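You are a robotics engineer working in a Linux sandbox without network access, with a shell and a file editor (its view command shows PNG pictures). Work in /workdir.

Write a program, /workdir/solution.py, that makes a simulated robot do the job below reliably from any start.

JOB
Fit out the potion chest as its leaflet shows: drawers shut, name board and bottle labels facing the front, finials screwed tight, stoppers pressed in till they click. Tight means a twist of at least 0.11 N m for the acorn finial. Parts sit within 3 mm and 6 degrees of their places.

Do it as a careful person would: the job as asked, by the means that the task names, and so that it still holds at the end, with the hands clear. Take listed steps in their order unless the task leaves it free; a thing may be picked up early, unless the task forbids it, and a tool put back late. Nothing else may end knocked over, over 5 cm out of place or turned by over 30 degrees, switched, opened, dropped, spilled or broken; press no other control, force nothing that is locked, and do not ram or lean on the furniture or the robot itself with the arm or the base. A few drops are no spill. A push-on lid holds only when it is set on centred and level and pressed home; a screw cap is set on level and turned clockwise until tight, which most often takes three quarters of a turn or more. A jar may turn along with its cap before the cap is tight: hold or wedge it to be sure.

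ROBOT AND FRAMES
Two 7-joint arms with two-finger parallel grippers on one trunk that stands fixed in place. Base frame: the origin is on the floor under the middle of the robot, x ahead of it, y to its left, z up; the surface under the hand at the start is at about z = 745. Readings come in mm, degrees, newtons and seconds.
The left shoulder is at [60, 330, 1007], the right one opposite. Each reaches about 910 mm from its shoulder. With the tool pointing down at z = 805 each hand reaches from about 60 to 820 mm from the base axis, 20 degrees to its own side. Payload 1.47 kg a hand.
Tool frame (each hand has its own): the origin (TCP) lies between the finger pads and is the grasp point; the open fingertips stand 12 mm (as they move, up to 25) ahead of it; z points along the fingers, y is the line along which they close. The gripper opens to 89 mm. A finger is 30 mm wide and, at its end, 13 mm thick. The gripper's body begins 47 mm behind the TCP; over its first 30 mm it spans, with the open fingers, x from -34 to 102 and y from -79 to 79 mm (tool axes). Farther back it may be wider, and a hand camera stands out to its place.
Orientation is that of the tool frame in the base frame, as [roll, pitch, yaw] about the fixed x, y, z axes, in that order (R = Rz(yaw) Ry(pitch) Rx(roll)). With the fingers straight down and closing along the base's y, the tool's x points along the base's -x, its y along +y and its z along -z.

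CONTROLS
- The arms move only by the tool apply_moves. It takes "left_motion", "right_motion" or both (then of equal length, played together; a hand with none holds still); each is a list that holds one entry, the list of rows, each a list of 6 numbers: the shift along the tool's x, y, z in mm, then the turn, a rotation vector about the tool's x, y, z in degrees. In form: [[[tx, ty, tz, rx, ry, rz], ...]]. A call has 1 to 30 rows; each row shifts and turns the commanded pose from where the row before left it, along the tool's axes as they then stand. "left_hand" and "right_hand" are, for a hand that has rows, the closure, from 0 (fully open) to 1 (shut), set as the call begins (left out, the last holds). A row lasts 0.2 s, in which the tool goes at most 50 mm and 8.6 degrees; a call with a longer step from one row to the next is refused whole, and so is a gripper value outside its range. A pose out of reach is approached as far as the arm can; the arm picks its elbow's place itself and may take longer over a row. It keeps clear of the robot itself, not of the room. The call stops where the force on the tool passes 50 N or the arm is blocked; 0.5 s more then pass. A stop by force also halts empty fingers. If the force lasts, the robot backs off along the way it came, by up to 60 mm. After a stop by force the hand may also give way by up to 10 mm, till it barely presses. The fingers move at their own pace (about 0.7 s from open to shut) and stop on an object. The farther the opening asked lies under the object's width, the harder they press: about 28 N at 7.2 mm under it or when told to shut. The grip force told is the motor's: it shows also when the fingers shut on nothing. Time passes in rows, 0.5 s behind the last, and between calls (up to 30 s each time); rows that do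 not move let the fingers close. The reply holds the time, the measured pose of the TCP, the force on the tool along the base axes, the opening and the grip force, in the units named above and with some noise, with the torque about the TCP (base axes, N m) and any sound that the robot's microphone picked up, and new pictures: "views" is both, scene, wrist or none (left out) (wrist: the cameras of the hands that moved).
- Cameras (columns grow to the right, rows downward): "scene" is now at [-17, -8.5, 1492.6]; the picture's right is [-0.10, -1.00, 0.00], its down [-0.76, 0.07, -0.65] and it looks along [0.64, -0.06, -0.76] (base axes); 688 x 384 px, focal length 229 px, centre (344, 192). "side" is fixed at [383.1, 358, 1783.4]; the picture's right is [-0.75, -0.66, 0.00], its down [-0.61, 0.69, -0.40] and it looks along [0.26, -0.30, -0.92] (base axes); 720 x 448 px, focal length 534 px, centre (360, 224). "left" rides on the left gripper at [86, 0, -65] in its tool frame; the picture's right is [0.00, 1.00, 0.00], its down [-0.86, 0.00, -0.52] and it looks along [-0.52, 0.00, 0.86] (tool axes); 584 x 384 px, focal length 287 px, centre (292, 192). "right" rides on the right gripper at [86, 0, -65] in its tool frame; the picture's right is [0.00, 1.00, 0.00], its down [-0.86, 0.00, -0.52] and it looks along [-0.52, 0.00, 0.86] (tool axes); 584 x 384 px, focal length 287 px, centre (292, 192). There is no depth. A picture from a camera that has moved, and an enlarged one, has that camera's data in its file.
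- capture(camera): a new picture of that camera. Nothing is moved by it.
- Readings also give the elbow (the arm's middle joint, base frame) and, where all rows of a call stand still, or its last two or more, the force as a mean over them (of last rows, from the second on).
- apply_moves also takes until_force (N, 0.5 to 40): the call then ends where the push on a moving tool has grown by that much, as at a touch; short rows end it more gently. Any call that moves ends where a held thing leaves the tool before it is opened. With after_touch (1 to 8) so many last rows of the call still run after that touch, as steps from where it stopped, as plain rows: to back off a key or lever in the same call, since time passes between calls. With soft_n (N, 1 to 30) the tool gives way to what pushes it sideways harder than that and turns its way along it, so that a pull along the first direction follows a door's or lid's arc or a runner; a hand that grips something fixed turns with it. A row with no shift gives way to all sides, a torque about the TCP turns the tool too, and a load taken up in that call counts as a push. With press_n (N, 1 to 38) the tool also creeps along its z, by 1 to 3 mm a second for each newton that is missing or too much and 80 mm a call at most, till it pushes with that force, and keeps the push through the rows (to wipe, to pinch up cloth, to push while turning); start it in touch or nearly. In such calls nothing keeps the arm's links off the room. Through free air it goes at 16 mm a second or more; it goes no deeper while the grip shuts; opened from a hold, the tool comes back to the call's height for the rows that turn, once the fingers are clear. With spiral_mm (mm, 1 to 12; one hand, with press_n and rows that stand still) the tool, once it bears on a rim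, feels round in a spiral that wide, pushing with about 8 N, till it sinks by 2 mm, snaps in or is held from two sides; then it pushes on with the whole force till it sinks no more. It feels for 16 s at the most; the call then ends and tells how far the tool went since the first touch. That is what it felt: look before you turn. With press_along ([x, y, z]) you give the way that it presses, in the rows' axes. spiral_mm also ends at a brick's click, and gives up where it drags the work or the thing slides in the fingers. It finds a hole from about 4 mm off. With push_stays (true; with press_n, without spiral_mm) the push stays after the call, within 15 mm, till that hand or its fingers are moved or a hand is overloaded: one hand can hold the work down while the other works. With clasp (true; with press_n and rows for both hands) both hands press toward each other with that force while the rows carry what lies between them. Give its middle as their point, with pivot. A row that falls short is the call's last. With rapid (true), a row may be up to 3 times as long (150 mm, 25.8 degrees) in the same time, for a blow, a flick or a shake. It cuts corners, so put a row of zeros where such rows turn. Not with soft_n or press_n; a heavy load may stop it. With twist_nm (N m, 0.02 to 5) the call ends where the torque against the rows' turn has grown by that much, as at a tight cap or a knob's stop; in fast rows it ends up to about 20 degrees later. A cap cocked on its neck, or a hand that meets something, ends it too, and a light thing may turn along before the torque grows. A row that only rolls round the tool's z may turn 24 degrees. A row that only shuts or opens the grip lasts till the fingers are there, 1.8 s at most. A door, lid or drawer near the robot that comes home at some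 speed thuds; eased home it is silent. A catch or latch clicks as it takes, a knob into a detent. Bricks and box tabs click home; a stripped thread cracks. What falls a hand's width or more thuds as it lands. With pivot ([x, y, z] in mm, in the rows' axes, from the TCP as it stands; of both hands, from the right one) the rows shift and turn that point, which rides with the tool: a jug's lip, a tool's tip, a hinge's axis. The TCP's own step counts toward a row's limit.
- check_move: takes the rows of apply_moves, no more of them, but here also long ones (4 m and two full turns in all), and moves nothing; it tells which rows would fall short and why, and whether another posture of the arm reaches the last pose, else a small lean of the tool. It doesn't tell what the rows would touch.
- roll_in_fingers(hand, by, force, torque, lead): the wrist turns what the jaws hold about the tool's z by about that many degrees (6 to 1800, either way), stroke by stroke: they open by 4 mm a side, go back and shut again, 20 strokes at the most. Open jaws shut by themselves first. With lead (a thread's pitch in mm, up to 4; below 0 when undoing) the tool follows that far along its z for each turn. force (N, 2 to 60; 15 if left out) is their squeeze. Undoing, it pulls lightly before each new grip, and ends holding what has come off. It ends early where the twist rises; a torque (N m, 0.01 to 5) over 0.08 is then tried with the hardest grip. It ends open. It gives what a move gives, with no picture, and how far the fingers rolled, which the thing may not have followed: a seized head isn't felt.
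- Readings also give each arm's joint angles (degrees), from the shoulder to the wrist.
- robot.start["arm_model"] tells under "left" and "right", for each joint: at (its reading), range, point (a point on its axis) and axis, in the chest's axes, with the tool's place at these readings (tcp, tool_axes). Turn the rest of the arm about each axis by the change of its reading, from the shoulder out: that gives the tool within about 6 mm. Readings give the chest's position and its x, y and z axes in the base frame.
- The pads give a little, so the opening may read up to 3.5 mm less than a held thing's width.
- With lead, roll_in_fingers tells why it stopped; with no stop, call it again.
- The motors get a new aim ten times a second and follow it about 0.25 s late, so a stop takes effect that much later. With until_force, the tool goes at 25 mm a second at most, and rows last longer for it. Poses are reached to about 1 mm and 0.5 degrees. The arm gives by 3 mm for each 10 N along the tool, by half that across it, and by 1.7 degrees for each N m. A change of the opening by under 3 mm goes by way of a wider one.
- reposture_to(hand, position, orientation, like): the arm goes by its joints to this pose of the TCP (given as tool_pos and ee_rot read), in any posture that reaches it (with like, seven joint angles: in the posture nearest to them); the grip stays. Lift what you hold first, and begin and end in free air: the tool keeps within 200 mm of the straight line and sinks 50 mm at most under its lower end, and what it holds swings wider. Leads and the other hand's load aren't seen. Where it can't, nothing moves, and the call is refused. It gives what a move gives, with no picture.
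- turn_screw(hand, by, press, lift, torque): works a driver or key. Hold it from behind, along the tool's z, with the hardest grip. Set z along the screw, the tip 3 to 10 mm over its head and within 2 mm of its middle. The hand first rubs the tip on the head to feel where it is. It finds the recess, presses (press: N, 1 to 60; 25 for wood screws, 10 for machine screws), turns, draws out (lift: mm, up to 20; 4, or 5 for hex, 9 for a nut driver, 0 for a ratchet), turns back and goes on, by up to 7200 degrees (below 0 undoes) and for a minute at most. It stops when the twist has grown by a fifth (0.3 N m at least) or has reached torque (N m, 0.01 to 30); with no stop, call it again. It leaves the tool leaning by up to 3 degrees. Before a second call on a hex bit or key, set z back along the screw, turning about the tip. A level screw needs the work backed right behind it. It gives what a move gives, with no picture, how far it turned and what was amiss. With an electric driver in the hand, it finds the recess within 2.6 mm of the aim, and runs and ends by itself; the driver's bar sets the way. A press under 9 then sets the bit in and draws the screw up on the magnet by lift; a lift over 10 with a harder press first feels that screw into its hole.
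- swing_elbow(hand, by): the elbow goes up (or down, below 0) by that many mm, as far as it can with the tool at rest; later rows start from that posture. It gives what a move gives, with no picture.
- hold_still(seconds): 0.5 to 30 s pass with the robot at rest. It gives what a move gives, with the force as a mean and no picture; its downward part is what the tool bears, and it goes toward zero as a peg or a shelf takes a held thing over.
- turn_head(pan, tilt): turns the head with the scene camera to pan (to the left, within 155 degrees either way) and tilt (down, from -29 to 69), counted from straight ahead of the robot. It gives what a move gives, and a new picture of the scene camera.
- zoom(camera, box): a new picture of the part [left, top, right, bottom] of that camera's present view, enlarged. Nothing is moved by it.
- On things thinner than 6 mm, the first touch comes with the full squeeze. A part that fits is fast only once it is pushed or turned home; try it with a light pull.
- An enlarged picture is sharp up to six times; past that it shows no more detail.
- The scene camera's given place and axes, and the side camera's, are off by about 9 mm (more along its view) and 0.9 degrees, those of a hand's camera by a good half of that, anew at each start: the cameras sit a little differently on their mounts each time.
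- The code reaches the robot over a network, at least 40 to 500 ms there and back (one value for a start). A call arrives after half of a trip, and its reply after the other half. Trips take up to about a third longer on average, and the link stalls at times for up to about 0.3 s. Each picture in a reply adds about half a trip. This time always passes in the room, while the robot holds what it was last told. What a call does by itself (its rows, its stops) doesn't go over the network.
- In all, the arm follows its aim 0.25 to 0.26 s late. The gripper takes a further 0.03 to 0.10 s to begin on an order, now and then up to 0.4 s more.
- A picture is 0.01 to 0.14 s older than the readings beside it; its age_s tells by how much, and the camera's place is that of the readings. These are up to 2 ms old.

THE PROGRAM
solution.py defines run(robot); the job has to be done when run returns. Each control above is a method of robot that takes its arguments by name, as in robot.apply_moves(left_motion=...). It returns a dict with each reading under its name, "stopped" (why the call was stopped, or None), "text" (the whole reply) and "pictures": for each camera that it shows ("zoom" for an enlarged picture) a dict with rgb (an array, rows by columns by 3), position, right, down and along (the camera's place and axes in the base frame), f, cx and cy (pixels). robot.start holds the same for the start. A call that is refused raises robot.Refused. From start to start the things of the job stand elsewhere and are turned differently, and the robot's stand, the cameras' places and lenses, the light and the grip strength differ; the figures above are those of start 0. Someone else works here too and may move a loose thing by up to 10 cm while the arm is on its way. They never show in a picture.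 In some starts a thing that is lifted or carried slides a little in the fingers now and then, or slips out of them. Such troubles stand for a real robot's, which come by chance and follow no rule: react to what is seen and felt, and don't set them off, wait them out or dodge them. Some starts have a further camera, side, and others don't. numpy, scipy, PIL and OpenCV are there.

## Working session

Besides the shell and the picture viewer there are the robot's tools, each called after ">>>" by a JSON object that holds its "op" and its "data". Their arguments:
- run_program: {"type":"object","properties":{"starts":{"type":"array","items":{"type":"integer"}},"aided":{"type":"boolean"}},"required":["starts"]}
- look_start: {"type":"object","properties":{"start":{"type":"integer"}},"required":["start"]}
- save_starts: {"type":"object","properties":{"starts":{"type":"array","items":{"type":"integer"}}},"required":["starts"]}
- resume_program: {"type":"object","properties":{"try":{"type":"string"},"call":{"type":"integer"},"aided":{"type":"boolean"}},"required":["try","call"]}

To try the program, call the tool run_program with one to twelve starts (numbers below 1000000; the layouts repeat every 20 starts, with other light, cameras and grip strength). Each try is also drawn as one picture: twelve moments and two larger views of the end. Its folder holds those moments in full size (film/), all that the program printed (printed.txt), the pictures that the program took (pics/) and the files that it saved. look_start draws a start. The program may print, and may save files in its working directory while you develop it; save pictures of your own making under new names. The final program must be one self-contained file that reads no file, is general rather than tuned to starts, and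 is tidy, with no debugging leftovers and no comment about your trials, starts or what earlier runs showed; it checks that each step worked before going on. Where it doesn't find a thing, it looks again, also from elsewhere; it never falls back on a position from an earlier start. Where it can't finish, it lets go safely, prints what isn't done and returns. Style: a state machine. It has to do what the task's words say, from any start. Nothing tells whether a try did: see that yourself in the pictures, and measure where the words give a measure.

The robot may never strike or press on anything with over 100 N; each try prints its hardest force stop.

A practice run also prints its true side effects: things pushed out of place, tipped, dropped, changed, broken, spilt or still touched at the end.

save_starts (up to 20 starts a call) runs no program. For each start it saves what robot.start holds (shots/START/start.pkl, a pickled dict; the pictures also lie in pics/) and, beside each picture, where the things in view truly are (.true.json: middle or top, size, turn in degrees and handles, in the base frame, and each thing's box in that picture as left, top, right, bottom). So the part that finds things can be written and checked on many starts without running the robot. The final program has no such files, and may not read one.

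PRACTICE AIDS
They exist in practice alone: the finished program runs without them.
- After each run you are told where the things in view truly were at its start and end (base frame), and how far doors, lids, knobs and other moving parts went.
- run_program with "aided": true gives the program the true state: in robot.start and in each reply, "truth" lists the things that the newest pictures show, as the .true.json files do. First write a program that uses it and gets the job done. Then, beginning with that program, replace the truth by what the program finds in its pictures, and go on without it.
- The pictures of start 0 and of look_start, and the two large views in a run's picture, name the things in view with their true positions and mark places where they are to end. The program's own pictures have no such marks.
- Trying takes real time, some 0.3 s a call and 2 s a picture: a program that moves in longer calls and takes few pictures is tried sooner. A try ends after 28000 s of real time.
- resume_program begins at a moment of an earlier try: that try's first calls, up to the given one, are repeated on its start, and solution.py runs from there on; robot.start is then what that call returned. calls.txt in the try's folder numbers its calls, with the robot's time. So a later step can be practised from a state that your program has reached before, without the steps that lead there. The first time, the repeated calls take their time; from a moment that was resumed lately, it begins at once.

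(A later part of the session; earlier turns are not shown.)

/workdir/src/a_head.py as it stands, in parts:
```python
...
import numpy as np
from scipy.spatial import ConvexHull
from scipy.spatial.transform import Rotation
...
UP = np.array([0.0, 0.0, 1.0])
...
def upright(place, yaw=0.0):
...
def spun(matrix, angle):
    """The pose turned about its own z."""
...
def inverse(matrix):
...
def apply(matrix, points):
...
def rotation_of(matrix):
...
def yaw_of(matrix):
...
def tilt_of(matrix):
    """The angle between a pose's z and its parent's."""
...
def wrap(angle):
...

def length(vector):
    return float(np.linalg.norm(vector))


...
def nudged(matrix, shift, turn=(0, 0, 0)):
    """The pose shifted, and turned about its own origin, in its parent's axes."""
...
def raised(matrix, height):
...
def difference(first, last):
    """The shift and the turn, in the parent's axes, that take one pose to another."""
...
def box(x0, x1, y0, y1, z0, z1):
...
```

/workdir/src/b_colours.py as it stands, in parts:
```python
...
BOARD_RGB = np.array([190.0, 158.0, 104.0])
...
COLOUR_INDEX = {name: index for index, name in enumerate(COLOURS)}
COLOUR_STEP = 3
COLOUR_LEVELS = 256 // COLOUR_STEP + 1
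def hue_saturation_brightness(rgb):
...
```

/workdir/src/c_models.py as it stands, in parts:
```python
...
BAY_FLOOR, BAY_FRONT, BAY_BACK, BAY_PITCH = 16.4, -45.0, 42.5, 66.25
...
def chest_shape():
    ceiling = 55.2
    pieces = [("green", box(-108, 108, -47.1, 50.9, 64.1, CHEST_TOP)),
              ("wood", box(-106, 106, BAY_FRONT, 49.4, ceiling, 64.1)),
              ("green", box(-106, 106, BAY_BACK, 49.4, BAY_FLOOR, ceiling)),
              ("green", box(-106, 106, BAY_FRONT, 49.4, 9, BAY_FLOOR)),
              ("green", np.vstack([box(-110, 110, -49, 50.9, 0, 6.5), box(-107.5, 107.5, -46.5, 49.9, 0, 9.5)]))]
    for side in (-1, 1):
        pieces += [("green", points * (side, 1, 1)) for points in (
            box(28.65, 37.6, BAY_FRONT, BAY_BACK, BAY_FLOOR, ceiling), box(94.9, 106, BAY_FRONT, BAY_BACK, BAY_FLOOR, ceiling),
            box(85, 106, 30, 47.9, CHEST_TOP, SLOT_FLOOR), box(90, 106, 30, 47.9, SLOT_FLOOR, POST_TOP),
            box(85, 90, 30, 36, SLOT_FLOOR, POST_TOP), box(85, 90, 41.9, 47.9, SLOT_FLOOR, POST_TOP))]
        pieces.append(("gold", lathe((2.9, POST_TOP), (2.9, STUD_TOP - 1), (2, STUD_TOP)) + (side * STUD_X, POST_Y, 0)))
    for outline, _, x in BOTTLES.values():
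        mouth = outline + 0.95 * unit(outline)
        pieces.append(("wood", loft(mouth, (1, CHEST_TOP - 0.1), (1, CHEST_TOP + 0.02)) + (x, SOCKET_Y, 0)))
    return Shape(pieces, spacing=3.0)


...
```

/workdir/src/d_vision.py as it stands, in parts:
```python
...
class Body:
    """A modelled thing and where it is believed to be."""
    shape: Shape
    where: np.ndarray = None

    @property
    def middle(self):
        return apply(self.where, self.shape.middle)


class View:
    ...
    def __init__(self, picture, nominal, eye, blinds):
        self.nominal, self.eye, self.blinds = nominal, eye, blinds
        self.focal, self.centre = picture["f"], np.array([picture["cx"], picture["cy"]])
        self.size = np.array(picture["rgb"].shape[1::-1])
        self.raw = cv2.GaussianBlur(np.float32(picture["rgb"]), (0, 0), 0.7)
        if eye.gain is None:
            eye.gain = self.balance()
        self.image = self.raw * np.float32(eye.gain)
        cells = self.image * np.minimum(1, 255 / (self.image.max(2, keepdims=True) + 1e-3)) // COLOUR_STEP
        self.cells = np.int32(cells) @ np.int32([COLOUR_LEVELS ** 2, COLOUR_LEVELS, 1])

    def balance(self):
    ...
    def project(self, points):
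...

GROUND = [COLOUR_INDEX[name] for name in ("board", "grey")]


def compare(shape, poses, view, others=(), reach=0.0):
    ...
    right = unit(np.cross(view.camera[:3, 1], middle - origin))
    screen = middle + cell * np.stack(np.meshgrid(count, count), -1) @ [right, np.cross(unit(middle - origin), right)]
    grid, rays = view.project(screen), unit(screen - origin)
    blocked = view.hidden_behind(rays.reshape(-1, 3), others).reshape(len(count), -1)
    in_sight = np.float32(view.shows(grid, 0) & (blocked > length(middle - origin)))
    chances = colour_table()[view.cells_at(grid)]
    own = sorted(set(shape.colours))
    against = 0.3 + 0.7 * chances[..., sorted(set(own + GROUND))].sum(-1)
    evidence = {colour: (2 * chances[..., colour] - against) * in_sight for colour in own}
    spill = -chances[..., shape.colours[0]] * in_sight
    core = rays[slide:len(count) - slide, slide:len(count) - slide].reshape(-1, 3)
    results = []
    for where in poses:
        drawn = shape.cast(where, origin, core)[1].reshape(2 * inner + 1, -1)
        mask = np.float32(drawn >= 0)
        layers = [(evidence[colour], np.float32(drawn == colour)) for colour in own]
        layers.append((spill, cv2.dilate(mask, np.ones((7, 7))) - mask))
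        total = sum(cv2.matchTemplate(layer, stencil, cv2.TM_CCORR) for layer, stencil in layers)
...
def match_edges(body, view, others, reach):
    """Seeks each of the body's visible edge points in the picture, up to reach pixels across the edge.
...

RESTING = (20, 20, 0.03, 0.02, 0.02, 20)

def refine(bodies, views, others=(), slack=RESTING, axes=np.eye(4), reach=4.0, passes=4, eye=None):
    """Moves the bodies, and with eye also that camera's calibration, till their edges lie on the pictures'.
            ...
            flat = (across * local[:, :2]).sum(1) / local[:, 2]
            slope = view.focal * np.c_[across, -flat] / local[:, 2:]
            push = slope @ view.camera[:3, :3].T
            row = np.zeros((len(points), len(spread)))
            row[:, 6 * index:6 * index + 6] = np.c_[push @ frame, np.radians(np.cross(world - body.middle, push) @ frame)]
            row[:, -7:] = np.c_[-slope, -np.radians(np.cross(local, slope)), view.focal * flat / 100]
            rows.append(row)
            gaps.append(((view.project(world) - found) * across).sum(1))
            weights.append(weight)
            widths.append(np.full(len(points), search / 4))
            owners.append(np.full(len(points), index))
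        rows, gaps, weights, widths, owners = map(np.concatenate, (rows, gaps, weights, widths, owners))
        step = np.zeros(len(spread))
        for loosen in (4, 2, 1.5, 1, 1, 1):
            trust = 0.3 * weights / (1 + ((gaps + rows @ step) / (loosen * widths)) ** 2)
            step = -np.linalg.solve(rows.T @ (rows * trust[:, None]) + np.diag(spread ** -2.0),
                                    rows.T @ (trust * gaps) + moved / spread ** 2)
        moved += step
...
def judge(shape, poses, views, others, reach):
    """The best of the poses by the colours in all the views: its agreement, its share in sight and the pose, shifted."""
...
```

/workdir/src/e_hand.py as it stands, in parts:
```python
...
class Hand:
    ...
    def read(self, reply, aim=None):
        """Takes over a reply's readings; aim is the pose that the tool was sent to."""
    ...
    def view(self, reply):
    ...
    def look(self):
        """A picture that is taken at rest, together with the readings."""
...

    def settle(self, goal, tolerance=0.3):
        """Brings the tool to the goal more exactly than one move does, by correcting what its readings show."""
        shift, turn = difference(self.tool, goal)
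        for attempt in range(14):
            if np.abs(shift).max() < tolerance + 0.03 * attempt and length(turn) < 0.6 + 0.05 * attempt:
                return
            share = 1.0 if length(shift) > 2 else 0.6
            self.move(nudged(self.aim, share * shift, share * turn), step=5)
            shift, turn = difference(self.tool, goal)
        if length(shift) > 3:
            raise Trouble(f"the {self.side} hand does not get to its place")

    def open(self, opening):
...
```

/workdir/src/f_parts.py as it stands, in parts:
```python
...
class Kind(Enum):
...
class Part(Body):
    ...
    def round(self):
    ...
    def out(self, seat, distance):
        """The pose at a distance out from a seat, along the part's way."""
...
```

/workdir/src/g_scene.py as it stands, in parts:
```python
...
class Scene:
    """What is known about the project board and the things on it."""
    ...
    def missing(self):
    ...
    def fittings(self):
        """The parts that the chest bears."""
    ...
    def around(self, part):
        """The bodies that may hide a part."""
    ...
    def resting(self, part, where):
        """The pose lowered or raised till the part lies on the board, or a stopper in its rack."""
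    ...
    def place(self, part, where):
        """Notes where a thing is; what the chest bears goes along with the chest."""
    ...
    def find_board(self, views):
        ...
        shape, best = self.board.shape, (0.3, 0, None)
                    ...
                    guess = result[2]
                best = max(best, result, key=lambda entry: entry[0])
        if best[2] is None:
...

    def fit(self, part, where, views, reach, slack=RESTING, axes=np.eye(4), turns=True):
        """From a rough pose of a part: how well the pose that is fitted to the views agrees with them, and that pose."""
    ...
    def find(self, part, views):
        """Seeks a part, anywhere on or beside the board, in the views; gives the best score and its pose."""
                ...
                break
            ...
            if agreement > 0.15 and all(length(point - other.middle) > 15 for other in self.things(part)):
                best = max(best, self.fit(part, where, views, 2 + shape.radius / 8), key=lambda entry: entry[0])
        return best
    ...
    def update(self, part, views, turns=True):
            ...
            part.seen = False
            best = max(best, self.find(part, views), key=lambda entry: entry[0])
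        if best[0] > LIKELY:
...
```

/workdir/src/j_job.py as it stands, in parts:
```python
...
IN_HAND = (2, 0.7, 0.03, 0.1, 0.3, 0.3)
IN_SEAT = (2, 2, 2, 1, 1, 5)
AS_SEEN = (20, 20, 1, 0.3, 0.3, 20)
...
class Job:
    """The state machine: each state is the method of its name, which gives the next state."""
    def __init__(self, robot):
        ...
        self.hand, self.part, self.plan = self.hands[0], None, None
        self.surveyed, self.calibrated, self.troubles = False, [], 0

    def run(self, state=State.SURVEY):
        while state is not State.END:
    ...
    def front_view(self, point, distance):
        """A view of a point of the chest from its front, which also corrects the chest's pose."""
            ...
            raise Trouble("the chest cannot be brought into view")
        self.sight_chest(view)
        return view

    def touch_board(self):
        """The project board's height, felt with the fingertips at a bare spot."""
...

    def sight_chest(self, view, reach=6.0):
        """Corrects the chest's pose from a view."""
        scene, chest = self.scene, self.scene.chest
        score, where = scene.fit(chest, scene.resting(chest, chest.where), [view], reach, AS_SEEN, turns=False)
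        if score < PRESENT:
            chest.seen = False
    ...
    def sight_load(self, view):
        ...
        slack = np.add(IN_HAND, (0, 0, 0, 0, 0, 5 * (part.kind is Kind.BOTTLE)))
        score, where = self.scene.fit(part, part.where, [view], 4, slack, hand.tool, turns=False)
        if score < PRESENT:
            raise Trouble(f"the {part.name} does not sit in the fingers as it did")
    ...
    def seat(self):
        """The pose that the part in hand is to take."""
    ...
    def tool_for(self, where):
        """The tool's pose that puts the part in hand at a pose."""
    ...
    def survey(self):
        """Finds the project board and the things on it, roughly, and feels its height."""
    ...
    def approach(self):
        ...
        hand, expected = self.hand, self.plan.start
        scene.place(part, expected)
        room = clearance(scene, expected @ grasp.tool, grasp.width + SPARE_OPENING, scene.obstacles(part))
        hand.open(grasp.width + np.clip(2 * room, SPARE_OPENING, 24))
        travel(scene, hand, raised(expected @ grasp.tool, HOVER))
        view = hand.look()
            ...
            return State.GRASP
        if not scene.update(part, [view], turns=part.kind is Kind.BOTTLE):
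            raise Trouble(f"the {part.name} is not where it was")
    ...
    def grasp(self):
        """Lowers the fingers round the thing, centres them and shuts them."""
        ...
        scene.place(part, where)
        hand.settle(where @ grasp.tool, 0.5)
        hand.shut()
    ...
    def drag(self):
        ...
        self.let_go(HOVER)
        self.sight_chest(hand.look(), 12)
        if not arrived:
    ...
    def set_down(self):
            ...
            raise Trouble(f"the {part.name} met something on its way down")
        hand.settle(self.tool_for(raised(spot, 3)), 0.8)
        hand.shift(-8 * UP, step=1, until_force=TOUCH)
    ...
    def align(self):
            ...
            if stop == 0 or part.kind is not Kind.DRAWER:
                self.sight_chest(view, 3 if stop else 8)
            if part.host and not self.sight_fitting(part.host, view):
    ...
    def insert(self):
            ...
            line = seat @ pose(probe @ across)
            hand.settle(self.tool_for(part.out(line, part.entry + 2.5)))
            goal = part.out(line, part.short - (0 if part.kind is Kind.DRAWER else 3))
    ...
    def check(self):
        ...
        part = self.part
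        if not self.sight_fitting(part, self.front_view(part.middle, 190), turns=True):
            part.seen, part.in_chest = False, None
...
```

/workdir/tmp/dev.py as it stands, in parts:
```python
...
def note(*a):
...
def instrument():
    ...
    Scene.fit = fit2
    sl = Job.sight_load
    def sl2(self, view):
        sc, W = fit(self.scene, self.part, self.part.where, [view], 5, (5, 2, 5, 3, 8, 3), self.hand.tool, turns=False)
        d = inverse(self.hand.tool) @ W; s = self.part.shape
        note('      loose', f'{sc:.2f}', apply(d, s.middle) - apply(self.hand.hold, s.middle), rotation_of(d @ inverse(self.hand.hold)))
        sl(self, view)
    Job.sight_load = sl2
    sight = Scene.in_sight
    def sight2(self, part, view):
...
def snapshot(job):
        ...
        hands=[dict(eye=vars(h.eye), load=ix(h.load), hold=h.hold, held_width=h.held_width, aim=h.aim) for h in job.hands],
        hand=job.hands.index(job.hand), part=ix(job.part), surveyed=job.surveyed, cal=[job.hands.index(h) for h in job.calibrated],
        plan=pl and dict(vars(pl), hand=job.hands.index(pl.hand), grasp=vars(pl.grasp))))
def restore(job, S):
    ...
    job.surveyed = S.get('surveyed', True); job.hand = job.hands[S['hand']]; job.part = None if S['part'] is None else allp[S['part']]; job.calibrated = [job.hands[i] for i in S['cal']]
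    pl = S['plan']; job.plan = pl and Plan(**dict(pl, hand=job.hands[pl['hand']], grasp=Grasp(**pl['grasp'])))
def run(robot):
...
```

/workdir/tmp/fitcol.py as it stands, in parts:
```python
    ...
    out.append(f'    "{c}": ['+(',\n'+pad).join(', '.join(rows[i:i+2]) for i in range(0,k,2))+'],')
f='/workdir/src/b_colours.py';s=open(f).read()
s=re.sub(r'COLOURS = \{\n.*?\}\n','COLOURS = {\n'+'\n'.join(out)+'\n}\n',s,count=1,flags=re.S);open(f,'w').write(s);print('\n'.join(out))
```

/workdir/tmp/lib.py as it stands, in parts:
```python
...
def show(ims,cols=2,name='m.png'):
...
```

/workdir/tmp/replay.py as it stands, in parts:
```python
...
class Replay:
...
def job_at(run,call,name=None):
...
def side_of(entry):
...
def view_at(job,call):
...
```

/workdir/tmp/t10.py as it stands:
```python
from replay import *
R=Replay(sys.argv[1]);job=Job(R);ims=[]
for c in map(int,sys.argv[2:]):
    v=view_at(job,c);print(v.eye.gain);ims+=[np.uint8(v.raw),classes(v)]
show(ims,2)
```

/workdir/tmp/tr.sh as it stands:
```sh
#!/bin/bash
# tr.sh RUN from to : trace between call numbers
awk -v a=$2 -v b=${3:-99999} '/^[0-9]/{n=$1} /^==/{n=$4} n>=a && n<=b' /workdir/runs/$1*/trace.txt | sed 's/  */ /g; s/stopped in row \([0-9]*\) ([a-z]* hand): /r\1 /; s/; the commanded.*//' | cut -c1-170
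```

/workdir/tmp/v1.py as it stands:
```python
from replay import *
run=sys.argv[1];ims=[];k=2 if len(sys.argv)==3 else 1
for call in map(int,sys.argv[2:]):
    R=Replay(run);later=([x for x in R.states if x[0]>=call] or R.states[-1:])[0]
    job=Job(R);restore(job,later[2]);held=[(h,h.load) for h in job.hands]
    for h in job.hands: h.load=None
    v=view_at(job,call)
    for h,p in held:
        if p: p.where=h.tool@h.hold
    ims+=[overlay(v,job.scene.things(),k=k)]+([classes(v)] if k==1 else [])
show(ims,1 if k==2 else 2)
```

View /workdir/tmp/m.png

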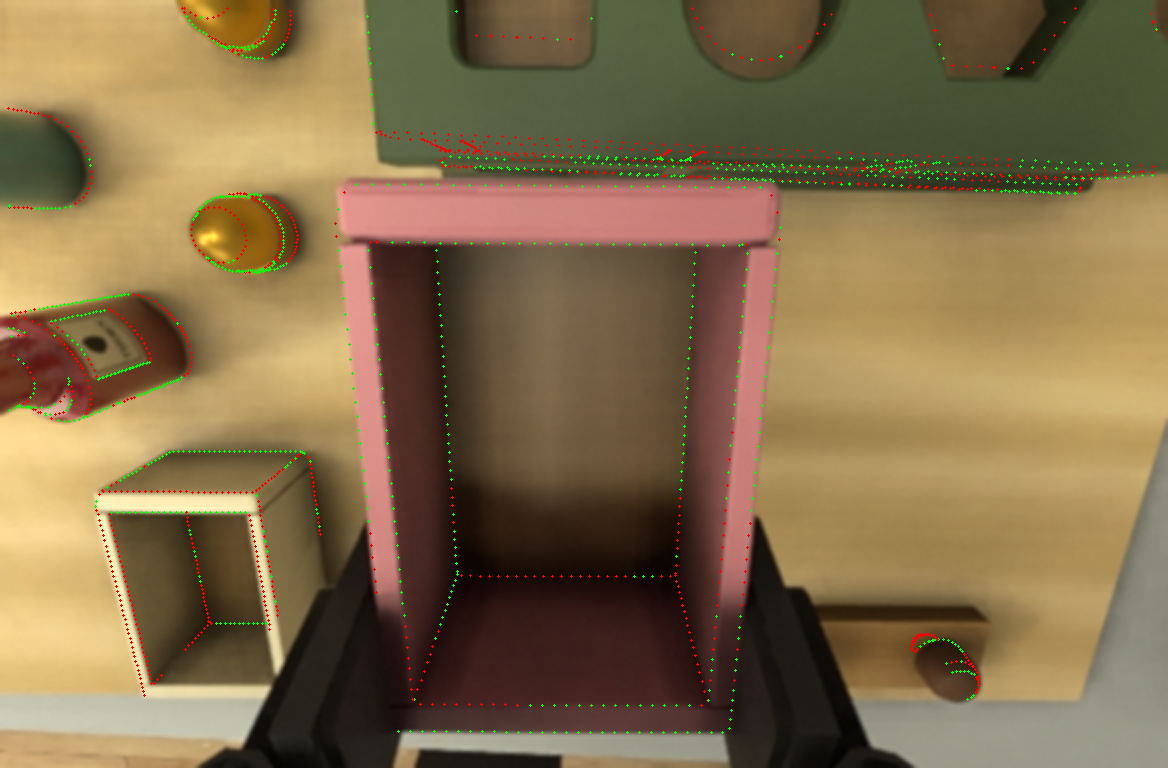

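```bash
cd /workdir && tmp/tr.sh 025_start47 99 260 | grep -v " apply\| repos" | grep -v "CHOOSE\|RECOVER" | cut -c1-135 | head -60
```

```text
99 capture right 
 fit blue drawer -0.25 [ 2.8 1.84 -0. ] [-0. -0. -1.02] @ [395.52 120.24 774.2 ] -77.6
 fit blue drawer 1.23 [-1.7 1.18 0. ] [-0. 0. -5.52] @ [436.18 120.53 774.2 ] 102.5
== APPROACH call 99 pink drawer right cpu 97
105 capture left 
 fit pink drawer 1.47 [ 5.99 -0.32 -0. ] [0. 0. 2.48] @ [377.51 36.74 774.19] -89.6
== GRASP call 105 pink drawer left cpu 97
108 capture left [('pink chest d', [378.0, 37.0, 773.0], -90.0, 0)] 
 fit pink drawer 1.45 [-0. 0.59 -0.02] [ 0. -0. -0.02] @ [378.1 36.75 774.18] -89.6
== LIFT call 110 pink drawer left cpu 97
112 capture left [('pink chest d', [379.0, 37.0, 849.0], -89.0, 5)] 
 loose 1.36 [-1.34 0.08 2.53] [ 0.26 -4.6 -0.27]
 fit pink drawer 1.06 [-0.45 0.04 0.01] [-0.12 -0.13 0.57] @ [378.34 37.4 852.49] -89.0
== ALIGN call 112 pink drawer left cpu 98
114 capture left [('pink chest d', [477.0, -162.0, 873.0], -108.0, 4)] 
 loose 1.29 [-1.3 0.62 2.37] [ 0.35 -4.15 0.33]
 fit pink drawer 0.99 [0.02 0.75 0.2 ] [ 0.04 -0.03 0.17] @ [ 477.86 -162.01 876.82] -107.8
 fit chest 1.29 [ 0.77 -0.65 0.43] [ 0.14 -0.03 0.23] @ [ 556.57 -259.34 856.13] -108.0
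117 capture left [('pink chest d', [481.0, -166.0, 789.0], -108.0, 4)] 
 loose 1.27 [-2.13 0.55 2.48] [ 0.24 -4.09 0.52]
 fit pink drawer 0.95 [ 0. -0.01 -0.01] [ 0.1 -0. 0.07] @ [ 481.74 -165.56 792.41] -107.8
== INSERT call 117 pink drawer left cpu 99
 TROUBLE the pink drawer sticks on its way in
== ALIGN call 142 pink drawer left cpu 99
144 capture left [('pink chest d', [476.0, -164.0, 872.0], -109.0, 5)] 
 loose 1.30 [-2.08 0.58 2.39] [ 0.29 -4.36 0.54]
 fit pink drawer 0.98 [-0.01 0.24 0.06] [ 0.18 -0.01 0.1 ] @ [ 476.11 -163.76 876.34] -107.7
 fit chest 1.16 [ 1.49 3.52 -0.03] [ 0.13 0.11 -0.51] @ [ 559.68 -261.96 855.67] -108.5
147 capture left [('pink chest d', [485.0, -167.0, 789.0], -109.0, 5)] 
 loose 1.28 [-2.45 0.55 2.43] [ 0.19 -4.34 0.7 ]
 fit pink drawer 0.97 [-0.02 0.12 0.02] [ 0.33 -0.01 0.08] @ [ 485.32 -166.83 792.36] -108.5
== INSERT call 147 pink drawer left cpu 99
 TROUBLE the pink drawer sticks on its way in
== SET_DOWN call 229 pink drawer left cpu 100
231 capture left [('pink chest d', [444.0, -149.0, 848.0], -151.0, 5)] 
 loose 1.30 [-2.5 0.64 2.33] [ 0.09 -4.71 0.8 ]
 fit pink drawer 1.02 [ 0.04 -0.12 -0.04] [ 0.26 -0.02 0.1 ] @ [ 444.94 -148.78 852.46] -149.7
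== APPROACH call 237 chest left cpu 107
242 capture right 
 fit chest 1.46 [0.08 1.82 0. ] [-0. -0. -0.86] @ [ 561.65 -262.5 855.7 ] -109.4
== GRASP call 242 chest right cpu 108
245 capture right 
 fit chest 1.66 [ 0.08 -0.12 0.01] [-0. -0. 0.13] @ [ 561.52 -262.54 855.7 ] -109.2
== DRAG call 246 chest right cpu 108
250 capture right 
 fit chest 1.43 [-0.64 -0.67 0.54] [-0.04 -0.08 0.21] @ [ 568.55 -302.04 856.24] -61.5
== APPROACH call 250 pink drawer right cpu 112
254 capture right 
 fit pink drawer 1.39 [ 0.73 -1.74 0. ] [ 0. 0. -0.94] @ [ 442.97 -147.46 774.2 ] -150.7
== GRASP call 254 pink drawer right cpu 113
257 capture right [('pink chest d', [444.0, -148.0, 773.0], -151.0, 0)] 
 fit pink drawer 1.28 [ 0.13 -0.3 0.01] [-0. 0. -0.13] @ [ 442.72 -147.26 774.21] -150.8
```

```bash
cd /workdir/tmp && python v1.py 025_start46 68 && cp m.png m2.png && python v1.py 025_start47 99 && python -c "
import cv2,numpy as np
cv2.imwrite('m.png',np.hstack([cv2.resize(cv2.imread(f),None,fx=.55,fy=.55,interpolation=cv2.INTER_AREA) for f in('m2.png','m.png')]))"; cd ..; grep -h loose runs/025*/trace.txt | sed 's/  */ /g'
```

```text
 loose 1.34 [ 0.36 0.04 -0.36] [-0.05 0.63 0.02]
 loose 1.32 [ 0.04 -0.04 -0.28] [-0.07 0.14 0.17]
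 loose 1.34 [ 0.11 -0.03 -0.72] [ 0.09 0.89 -0.1 ]
 loose 1.33 [ 0.31 0.4 -0.7 ] [ 0.25 0.72 -0.26]
 loose 1.37 [ 0.46 -0.25 -0.73] [0.01 0.31 0.14]
 loose 1.09 [ 0.9 -0.01 -0.96] [ 0.08 -1.27 -0.1 ]
 loose 1.22 [ 0.26 0.03 -0.52] [0.02 0.09 0.04]
 loose 1.20 [ 0.59 -1.06 -0.58] [-0.02 0.66 -0.43]
 loose 1.20 [ 1.1 0.15 -0.66] [-0.37 0.08 -0.05]
 loose 1.26 [-0.67 0.06 -0.43] [-0.25 0.68 0.03]
 loose 1.32 [ 0.7 -0.32 -0.35] [-0.04 0.07 -0.01]
 loose 1.13 [ 0.45 -0.02 -0.81] [ 0.09 -0.87 0.26]
 loose 1.21 [ 0.09 -0.06 -0.77] [-0.03 -0.53 0.13]
 loose 1.36 [ 0.36 0.62 -0.37] [-0.06 0.48 0.14]
 loose 1.32 [ 0.1 0.01 -0.18] [-0.08 0.24 -0.03]
 loose 1.35 [ 0.03 0.06 -0.23] [ 0.02 0.19 -0.04]
 loose 1.25 [ 0.57 0.24 -0.73] [-0.1 -0.42 -0.23]
 loose 1.24 [ 0.87 -0.05 -0.78] [ 0.22 -0.01 -0.34]
 loose 1.17 [-0.88 -0.05 -0.59] [0.24 0.29 0.02]
 loose 1.36 [-1.34 0.08 2.53] [ 0.26 -4.6 -0.27]
 loose 1.29 [-1.3 0.62 2.37] [ 0.35 -4.15 0.33]
 loose 1.27 [-2.13 0.55 2.48] [ 0.24 -4.09 0.52]
 loose 1.30 [-2.08 0.58 2.39] [ 0.29 -4.36 0.54]
 loose 1.28 [-2.45 0.55 2.43] [ 0.19 -4.34 0.7 ]
 loose 1.30 [-2.5 0.64 2.33] [ 0.09 -4.71 0.8 ]
 loose 1.26 [ 0.85 0.13 -0.2 ] [-0.12 0.14 0.33]
 loose 1.34 [ 0.07 -0.12 -0.09] [-0.01 -0.15 0.09]
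 loose 1.31 [-0.41 0.01 0.03] [ 0.07 0.32 -0.28]
```

View /workdir/tmp/m.png

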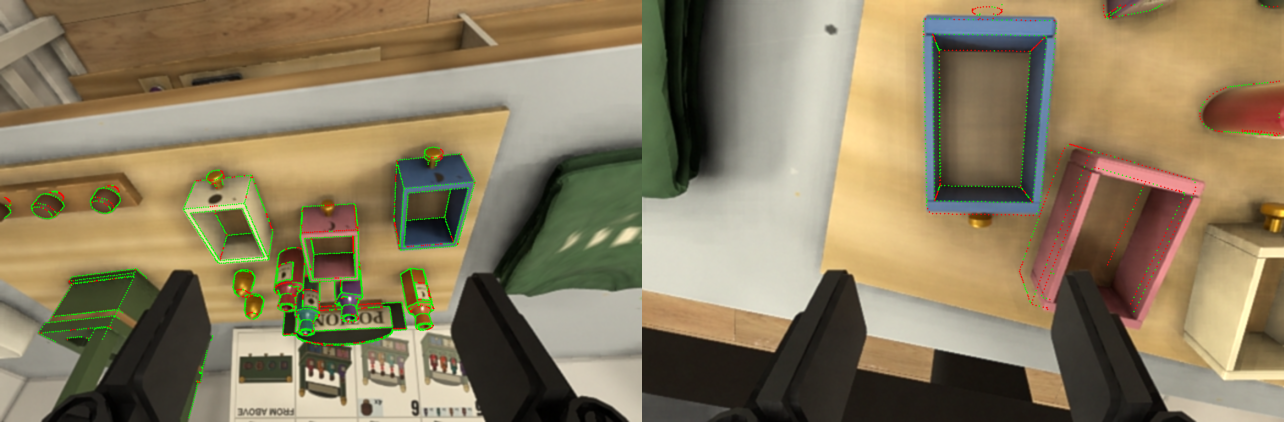

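```bash
cd /workdir/tmp && cat > t12.py <<'E'
"mean residual (mm) of each chest edge over the logged views with chest fits"
from replay import *
import collections
acc=collections.defaultdict(list);D=[]
for run in sys.argv[1:]:
    R=Replay(run);k=0
    for i,(n,st,S) in enumerate(R.states[:-1]):
        if st!='CHECK' or k>=3: continue
        n2,_,S2=R.states[i+1];calls=[c for c in range(n+1,n2+1) if side_of(R.log[c-1])]
        if not calls: continue
        k+=1;job=Job(R);restore(job,S2);v=view_at(job,calls[-1]);sc=job.scene;ch=sc.chest
        for p in sc.fittings(): p.where=ch.where@p.seat
        b=Body(ch.shape,sc.resting(ch,ch.where));refine([b],[v],sc.around(ch),reach=3)
        P,nn,f,w=match_edges(b,v,sc.around(ch),3);W=apply(b.where,P);g=((f-v.project(W))*nn).sum(1)
        J=np.stack([((v.project(apply(b.where,P+e))-v.project(W))*nn).sum(1) for e in np.eye(3)],1)
        E=ch.shape.edges;idx={tuple(p.round(3)):tuple(np.abs(a).round(1)) for p,a in zip(E[:,0],E[:,1])}
        for p,j,gg,ww in zip(P,J,g,w):
            a=np.array(idx[tuple(p.round(3))]);ax=a.argmax()
            if a.max()<.99 or ww<.05: continue
            key=('xyz'[ax],)+tuple(round(abs(x) if q==0 else x,1) for q,x in enumerate(p) if q!=ax)
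            if p[0]<0: j=j*(-1,1,1)
            acc[key].append((*(j*gg/(j@j)),ww))
for k,x in sorted(acc.items()):
    x=np.array(x)
    if len(x)>100: print(k,len(x),np.median(x[:,:3],0).round(2),x[:,3].mean().round(2))
E
python t12.py 025_start40 025_start41 025_start42 025_start44 025_start45 025_start46 025_start47; python v1.py 025_start42 120
```

```text
('x', np.float64(-49.0), np.float64(0.0)) 1522 [0.   0.36 0.21] 0.85
('x', np.float64(-49.0), np.float64(6.5)) 1472 [0.   0.47 0.28] 0.51
('x', np.float64(-47.1), np.float64(64.1)) 1323 [ 0.   -0.07 -0.07] 0.73
('x', np.float64(-47.1), np.float64(76.9)) 1233 [-0.   -0.06 -0.07] 0.51
('x', np.float64(-46.5), np.float64(9.5)) 1394 [ 0.   -0.79 -0.49] 0.67
('x', np.float64(-45.0), np.float64(9.0)) 1346 [-0.    0.35  0.22] 0.61
('x', np.float64(-45.0), np.float64(16.4)) 1083 [-0.   -0.16 -0.11] 0.58
('x', np.float64(-45.0), np.float64(55.2)) 1589 [-0.   -0.02 -0.02] 0.6
('x', np.float64(-28.8), np.float64(76.8)) 126 [0.   0.26 0.34] 0.36
('x', np.float64(-28.8), np.float64(76.9)) 126 [0.   0.2  0.26] 0.36
('x', np.float64(-27.3), np.float64(76.8)) 168 [-0.    0.16  0.22] 0.44
('x', np.float64(-27.3), np.float64(76.9)) 168 [-0.    0.12  0.16] 0.45
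('x', np.float64(1.0), np.float64(76.9)) 156 [-0.   -0.01 -0.01] 0.2
('x', np.float64(30.0), np.float64(76.9)) 248 [0.   0.44 0.86] 0.71
('x', np.float64(50.9), np.float64(76.9)) 852 [0.   0.27 0.6 ] 0.74
('y', np.float64(28.6), np.float64(16.4)) 199 [ 0.23 -0.    0.14] 0.53
('y', np.float64(60.8), np.float64(76.9)) 168 [ 0.21  0.   -0.  ] 0.23
('y', np.float64(85.0), np.float64(76.9)) 207 [ 0.59 -0.    0.29] 0.54
('y', np.float64(89.2), np.float64(76.9)) 149 [ 0.23 -0.    0.07] 0.18
('y', np.float64(94.9), np.float64(16.4)) 275 [0.25 0.   0.21] 0.44
('y', np.float64(108.0), np.float64(76.9)) 794 [ 0.21 -0.    0.12] 0.85
('y', np.float64(110.0), np.float64(6.5)) 108 [ 0.56 -0.    0.16] 0.87
('z', np.float64(28.6), np.float64(-45.0)) 546 [ 0.05 -0.08  0.  ] 0.81
('z', np.float64(37.6), np.float64(-45.0)) 546 [ 0.25 -0.11  0.  ] 0.63
('z', np.float64(85.0), np.float64(30.0)) 537 [ 0.22 -0.03 -0.  ] 0.31
('z', np.float64(85.0), np.float64(47.9)) 520 [ 0.44 -0.08 -0.  ] 0.59
('z', np.float64(94.9), np.float64(-45.0)) 445 [ 0.4  -0.17  0.  ] 0.47
('z', np.float64(106.0), np.float64(-45.0)) 491 [ 0.13 -0.07 -0.  ] 0.8
('z', np.float64(106.0), np.float64(30.0)) 482 [ 0.26 -0.07  0.  ] 0.76
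```

View /workdir/tmp/m.png

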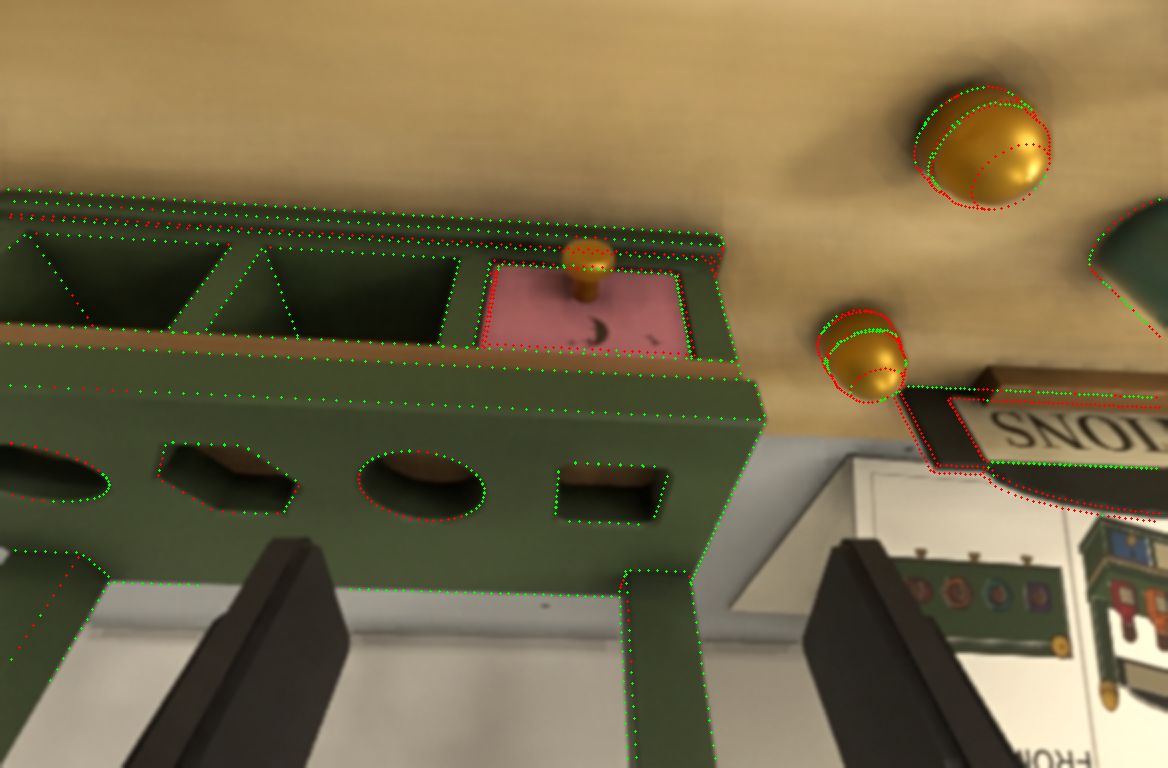

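```bash
cd /workdir && cat > tmp/ed.py <<'E'
def sub(f,a,b,n=1):
    f='/workdir/src/'+f;s=open(f).read(); assert s.count(a)>=1,(f,a); open(f,'w').write(s.replace(a,b) if n==0 else s.replace(a,b,n))
E
cd tmp && python - <<'E'
from ed import sub
sub('c_models.py','''box(-106, 106, BAY_FRONT, 49.4, 9, BAY_FLOOR)),
              ("green", np.vstack([box(-110, 110, -49, 50.9, 0, 6.5), box(-107.5, 107.5, -46.5, 49.9, 0, 9.5)]))]''','''box(-106, 106, BAY_FRONT, 49.4, 9.4, BAY_FLOOR)),
              ("green", np.vstack([box(-110.3, 110.3, -48.6, 50.9, 0, 6.8), box(-108.8, 108.8, -47.2, 49.9, 0, 9.4)]))]''')
sub('d_vision.py','''        self.raw = cv2.GaussianBlur(np.float32(picture["rgb"]), (0, 0), 0.7)
''','''        self.raw = cv2.GaussianBlur(np.float32(picture["rgb"]), (0, 0), 0.7)
        # Where a channel is burnt out, it is made up as for the board's warm colour.
        red, green, blue = self.raw.transpose(2, 0, 1)
        warm = blue < 248
        np.copyto(green, np.maximum(green, 1.33 * blue), where=warm & (green > 250))
        np.copyto(red, np.maximum(red, 1.18 * green), where=warm & (red > 250))
''')
sub('d_vision.py','''    evidence = {colour: (2 * chances[..., colour] - against) * in_sight for colour in own}
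''','''    stress = {colour: KNOB_STRESS if colour == COLOUR_INDEX["gold"] != shape.colours[0] else 1 for colour in own}
    evidence = {colour: stress[colour] * (2 * chances[..., colour] - against) * in_sight for colour in own}
''')
sub('d_vision.py','''GROUND = [COLOUR_INDEX[name] for name in ("board", "grey")]
''','''GROUND = [COLOUR_INDEX[name] for name in ("board", "grey")]
KNOB_STRESS = 8     # a drawer's knob is small, but it alone tells its front from its back
''')
sub('d_vision.py','''            weights.append(weight)
''','''            weights.append(weight * elbow_room(found, 4 + search / 2))
''')
sub('d_vision.py','''RESTING = (20''','''def elbow_room(pixels, radius):
    """Weights under 1 for the edge points that crowd together, as on a face that is seen edge-on."""
    crowd = cKDTree(pixels).query_ball_point(pixels, radius, return_length=True)
    return np.minimum(np.percentile(crowd, 25) / crowd, 1) if len(pixels) else crowd


RESTING = (20''')
sub('a_head.py','import ConvexHull','import ConvexHull, cKDTree')
E
cat > t13.py <<'E'
from replay import *
np.random.seed(0)
keep=elbow_room
for run,call in (('025_start40',61),('025_start42',90),('025_start47',114)):
    job,_=job_at(run,call);v=view_at(job,call);sc=job.scene;ch=sc.chest
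    T=[t for t in v.truth if t['name']=='potion chest'][0];W=upright((0,0,0),T['yaw']);W[:3,3]=np.array(T['centre'])-apply(W,ch.shape.middle);W=sc.resting(ch,W)
    for name,fn in(('plain',lambda p,r:1),('crowd',keep)):
        elbow_room=fn;out=[]
        for err,reach in((1.5,3),(3,8),(5,8)):
            E=[]
            for a in range(0,360,45):
                s,w=sc.fit(ch,nudged(W,(err*np.cos(np.radians(a)),err*np.sin(np.radians(a)),0),(0,0,err/4*np.random.randn())),[v],reach,AS_SEEN,turns=False)
                E.append([*(inverse(W)@w)[:2,3],wrap(yaw_of(w)-yaw_of(W)),s])
            E=np.array(E);m=np.median(E,0);out+=[m.round(1),int((np.abs(E-m)[:,:3].max(1)>.7).sum())]
        print(run,name,*out)
for run,call,ix in (('025_start46',68,0),('025_start47',99,2),('025_start47',92,2),('025_start46',57,0),('025_start47',105,0),('025_start47',254,0)):
    R=Replay(run);job=Job(R);restore(job,[x for x in R.states if x[0]>=call][0][2]);v=view_at(job,call);p=job.scene.parts[ix]
    print(run,call,round(yaw_of(p.where)),[round(float(judge(p.shape,[spun(p.where,a)],[v],job.scene.around(p),0)[0]),2) for a in(0,180)])
E
python t13.py; python t10.py 025_start43 2 6
```

```text
025_start40 plain [-0.4  1.1 -0.1  1.1] 0 [-0.1  2.3 -1.   1. ] 0 [-0.1  2.3 -1.   1. ] 0
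025_start40 crowd [-0.3  1.3 -0.3  1.1] 0 [-0.1  2.3 -1.   1. ] 0 [-0.2  2.4 -1.   1. ] 0
025_start42 plain [-0.2  0.7 -0.3  1.1] 0 [-0.2  0.7 -0.3  1. ] 0 [-0.2  0.7 -0.3  1. ] 0
025_start42 crowd [-0.2  0.7 -0.3  1.1] 0 [-0.2  0.7 -0.3  1. ] 0 [-0.2  0.7 -0.3  1. ] 0
025_start47 plain [ 0.5 -0.2 -0.   1.2] 0 [ 0.5 -0.2 -0.   1.2] 0 [ 0.5 -0.2 -0.   1.2] 0
025_start47 crowd [ 0.5 -0.2 -0.   1.2] 0 [ 0.5 -0.2 -0.   1.2] 0 [ 0.5 -0.2 -0.   1.2] 0
025_start46 68 87 [0.67, 0.72]
025_start47 99 102 [0.44, 0.57]
025_start47 92 -77 [0.58, 0.32]
025_start46 57 -90 [0.52, 0.3]
025_start47 105 -90 [0.62, 0.39]
025_start47 254 -151 [0.51, 0.37]
[0.64 0.63 0.58]
[0.64 0.63 0.58]
```

View /workdir/tmp/m.png

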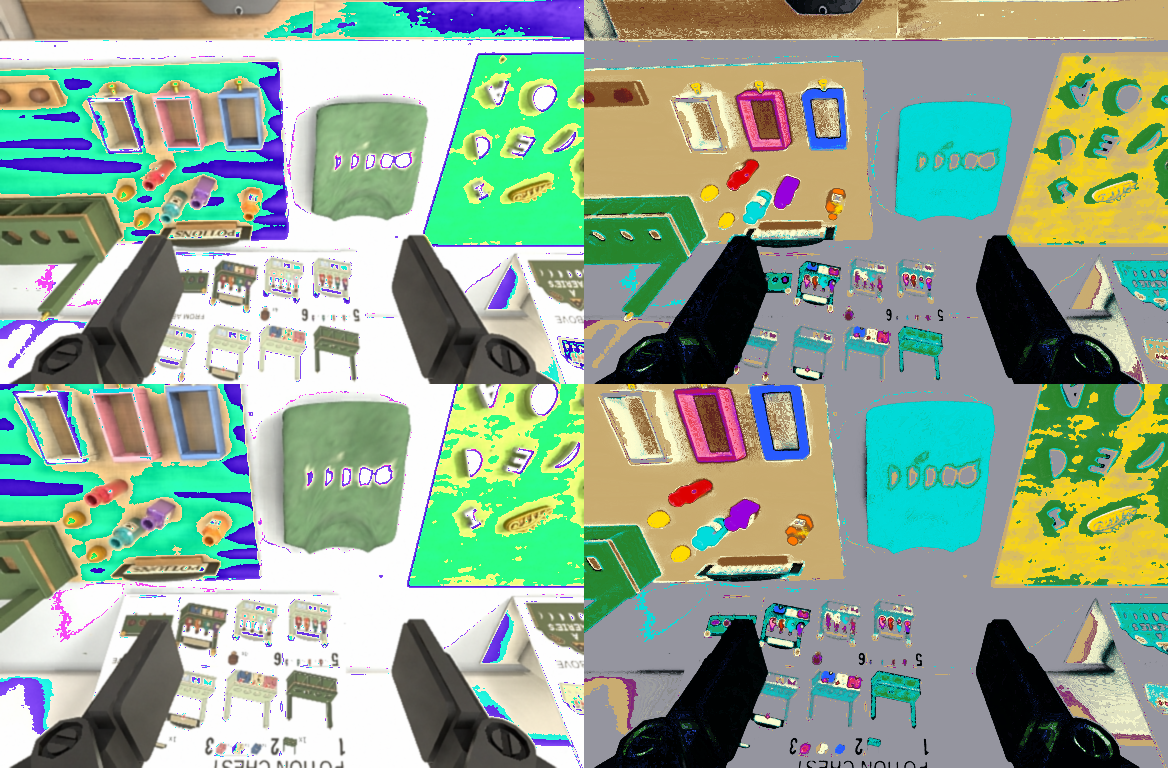

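```bash
cd /workdir/tmp && python - <<'E'
from ed import sub
import re
s=open('/workdir/src/d_vision.py').read()
s=re.sub(r'def elbow_room.*?\n\n\nRESTING','RESTING',s,flags=re.S).replace('weight * elbow_room(found, 4 + search / 2)','weight')
a=s.index('        self.raw = cv2.Gauss');b=s.index('    @property\n    def camera')
s=s[:a]+'''        smooth = cv2.GaussianBlur(np.float32(picture["rgb"]), (0, 0), 0.7)
        colours = unburnt(smooth)
        if eye.gain is None:
            eye.gain = balance(colours[::2, ::2].reshape(-1, 3))
        self.image, colours = smooth * np.float32(eye.gain), colours * eye.gain
        cells = colours * np.minimum(1, 255 / (colours.max(2, keepdims=True) + 1e-3)) // COLOUR_STEP
        self.cells = np.int32(cells) @ np.int32([COLOUR_LEVELS ** 2, COLOUR_LEVELS, 1])

'''+s[b:]
open('/workdir/src/d_vision.py','w').write(s)
sub('a_head.py','import ConvexHull, cKDTree','import ConvexHull')
open('/workdir/src/b_colours.py','a').write('''

def unburnt(image):
    """A picture with its burnt-out channels made up as for a warm colour like the board's."""
    red, green, blue = image.transpose(2, 0, 1)
    green = np.where((green > 250) & (blue < 248), np.maximum(green, 1.33 * blue), green)
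    red = np.where((red > 250) & (blue < 248), np.maximum(red, 1.18 * green), red)
    return np.dstack([red, green, blue])


def balance(pixels):
    """The gains that give the project board, the largest bright tan area, its nominal colour."""
    hue, saturation, brightness = hue_saturation_brightness(pixels)
    tan = (hue > 22) & (hue < 62) & (saturation > 0.28) & (saturation < 0.68)
    if tan.sum() < 200:
        return np.ones(3)
    logs = np.log(pixels[tan] + 1)
    mode = np.median(logs[brightness[tan] >= np.percentile(brightness[tan], 70)], axis=0)
    for _ in range(5):
        gaps = logs - mode
        near = (np.ptp(gaps, axis=1) < 0.1) & (np.abs(gaps.mean(1)) < 0.2)
        mode = logs[near].mean(0) if near.any() else mode
    return BOARD_RGB / np.exp(mode)
''')
sub('e_hand.py','''    def settle(self, goal, tolerance=0.3):
        """Brings the tool to the goal more exactly than one move does, by correcting what its readings show."""
        shift, turn = difference(self.tool, goal)
        for attempt in range(14):
            if np.abs(shift).max() < tolerance + 0.03 * attempt and length(turn) < 0.6 + 0.05 * attempt:
''','''    def settle(self, goal, tolerance, way=UP):
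        """Brings the tool to the goal, across a way, more exactly than one move does, by its readings."""
        shift, turn = difference(self.tool, goal)
        for attempt in range(12):
            if length(shift - 0.8 * (shift @ way) * way) < tolerance + 0.04 * attempt and length(turn) < 0.6 + 0.06 * attempt:
''')
sub('j_job.py','hand.settle(where @ grasp.tool, 0.5)','hand.settle(where @ grasp.tool, 0.7)')
sub('j_job.py','raised(spot, 3)), 0.8)','raised(spot, 3)), 1.0)')
sub('j_job.py','hand.settle(self.tool_for(part.out(line, part.entry + 2.5)))','hand.settle(self.tool_for(part.out(line, part.entry + 2.5)), 0.45, seat[:3, :3] @ part.way)')
sub('j_job.py','''    def sight_chest(self, view, reach=6.0):
        """Corrects the chest's pose from a view."""
        scene, chest = self.scene, self.scene.chest
        score, where = scene.fit(chest, scene.resting(chest, chest.where), [view], reach, AS_SEEN, turns=False)
''','''    def sight_chest(self, view):
        """Corrects the chest's pose from a view."""
        scene, chest = self.scene, self.scene.chest
        score, where = best_of(scene.fit(chest, scene.resting(chest, chest.where), [view], reach, AS_SEEN, turns=False)
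                               for reach in (3, 10))
''')
sub('j_job.py','self.sight_chest(hand.look(), 12)','self.sight_chest(hand.look())\n        self.onlooker = None')
sub('j_job.py','self.sight_chest(view, 3 if stop else 8)','self.sight_chest(view)')
sub('j_job.py','''        self.sight_chest(view)
        return view
''','''        self.sight_chest(view)
        self.onlooker = self.hand
        return view
''')
sub('j_job.py','''        self.surveyed, self.calibrated, self.troubles = False, [], 0
''','''        self.surveyed, self.calibrated, self.troubles = False, [], 0
        self.onlooker = None    # the hand that last measured the chest from its front
''')
sub('j_job.py','''        scene.place(part, expected)
''','''        scene.place(part, expected)
        if part.kind is Kind.DRAWER and self.plan.seat is not None and self.onlooker is not hand:
            self.front_view(apply(self.seat(), part.shape.middle), 190)
''')
sub('j_job.py','turns=part.kind is Kind.BOTTLE):','turns=part.kind in (Kind.DRAWER, Kind.BOTTLE)):')
sub('j_job.py','self.front_view(part.middle, 190), turns=True)','self.front_view(part.middle, 190), turns=part.kind is not Kind.DRAWER)')
sub('j_job.py','''        score, where = self.scene.fit(part, part.where, [view], 4, slack, hand.tool, turns=False)
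''','''        firm, slid = (self.scene.fit(part, part.where, [view], reach, slack, hand.tool, turns=False)
                      for reach, slack in ((4, slack), (6, SLIDING)))
        apart = np.abs(apply(slid[1], part.shape.corners) - apply(firm[1], part.shape.corners)).max()
        score, where = best_of([firm, slid]) if apart > 2.5 else firm
''')
sub('j_job.py','IN_SEAT =','SLIDING = (5, 1, 5, 1, 8, 3)\nIN_SEAT =')
sub('a_head.py','''def length(vector):''','''def best_of(entries):
    """The entry whose first item, its score, is the highest."""
    return max(entries, key=lambda entry: entry[0])


def length(vector):''')
sub('g_scene.py','max(best, result, key=lambda entry: entry[0])','best_of([best, result])')
sub('g_scene.py','max(best, self.fit(part, where, views, 2 + shape.radius / 8), key=lambda entry: entry[0])','best_of([best, self.fit(part, where, views, 2 + shape.radius / 8)])')
sub('g_scene.py','max(best, self.find(part, views), key=lambda entry: entry[0])','best_of([best, self.find(part, views)])')
s=open('dev.py').read()
a=s.index('    sl = Job.sight_load');b=s.index('    sight = Scene.in_sight')
s=s[:a]+'''    sl = Job.sight_load
    def sl2(self, view):
        h0 = self.hand.hold; sl(self, view); d = self.hand.hold; s = self.part.shape
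        T = [t for t in self.hand.reply.get('truth', []) if length(np.array(t['centre']) - self.part.middle) < 15]
        note('      hold', apply(d, s.middle) - apply(h0, s.middle), rotation_of(d @ inverse(h0)), *([' true-est', (np.array(T[0]['centre']) - self.part.middle) @ self.hand.tool[:3, :3], T[0].get('tilt'), f'{tilt_of(self.part.where):.0f}'] if T else []))
    Job.sight_load = sl2
'''+s[b:]
s=s.replace("surveyed=job.surveyed,","surveyed=job.surveyed, onlooker=job.onlooker and job.hands.index(job.onlooker),").replace("    pl = S['plan'];","    job.onlooker = None if S.get('onlooker') is None else job.hands[S['onlooker']]\n    pl = S['plan'];")
open('dev.py','w').write(s)
E
sed -i 's/np.uint8(v.raw)/np.uint8(np.clip(v.image,0,255))/' t10.py; cat > t14.py <<'E'
from replay import *
instrument();R=Replay(sys.argv[1]);job=Job(R)
try: job.survey()
except SystemExit as e: print(str(e)[:60])
print([p.name for p in job.scene.missing()],job.scene.board.where[:3,3],yaw_of(job.scene.board.where))
E
python t14.py 025_start43 | grep -v "  fit"; cd ..; ./build.sh dev
```

```text
== SURVEY call 0  left cpu 2
   TROUBLE the right arm was stopped on its way
1936 solution.pyTraceback (most recent call last):
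  File "/workdir/tmp/t14.py", line 3, in <module>
    try: job.survey()
         ~~~~~~~~~~^^
  File "dev.py", line 57, in g
    try: return f(self)
                ~^^^^^^
  File "/workdir/src/j_job.py", line 201, in survey
    self.use(hand)
    ~~~~~~~~^^^^^^
  File "/workdir/src/j_job.py", line 78, in use
    self.park(self.other(hand))
    ~~~~~~~~~^^^^^^^^^^^^^^^^^^
  File "/workdir/src/j_job.py", line 74, in park
    travel(self.scene, hand, parking(hand))
    ~~~~~~^^^^^^^^^^^^^^^^^^^^^^^^^^^^^^^^^
  File "/workdir/src/h_paths.py", line 54, in travel
    hand.reposture(hand.chain(halfway)[0], halfway)
    ~~~~~~~~~~~~~~^^^^^^^^^^^^^^^^^^^^^^^^^^^^^^^^^
  File "/workdir/src/e_hand.py", line 124, in reposture
    raise Trouble(f"the {self.side} arm was stopped on its way")
lib.Trouble: the right arm was stopped on its way
```

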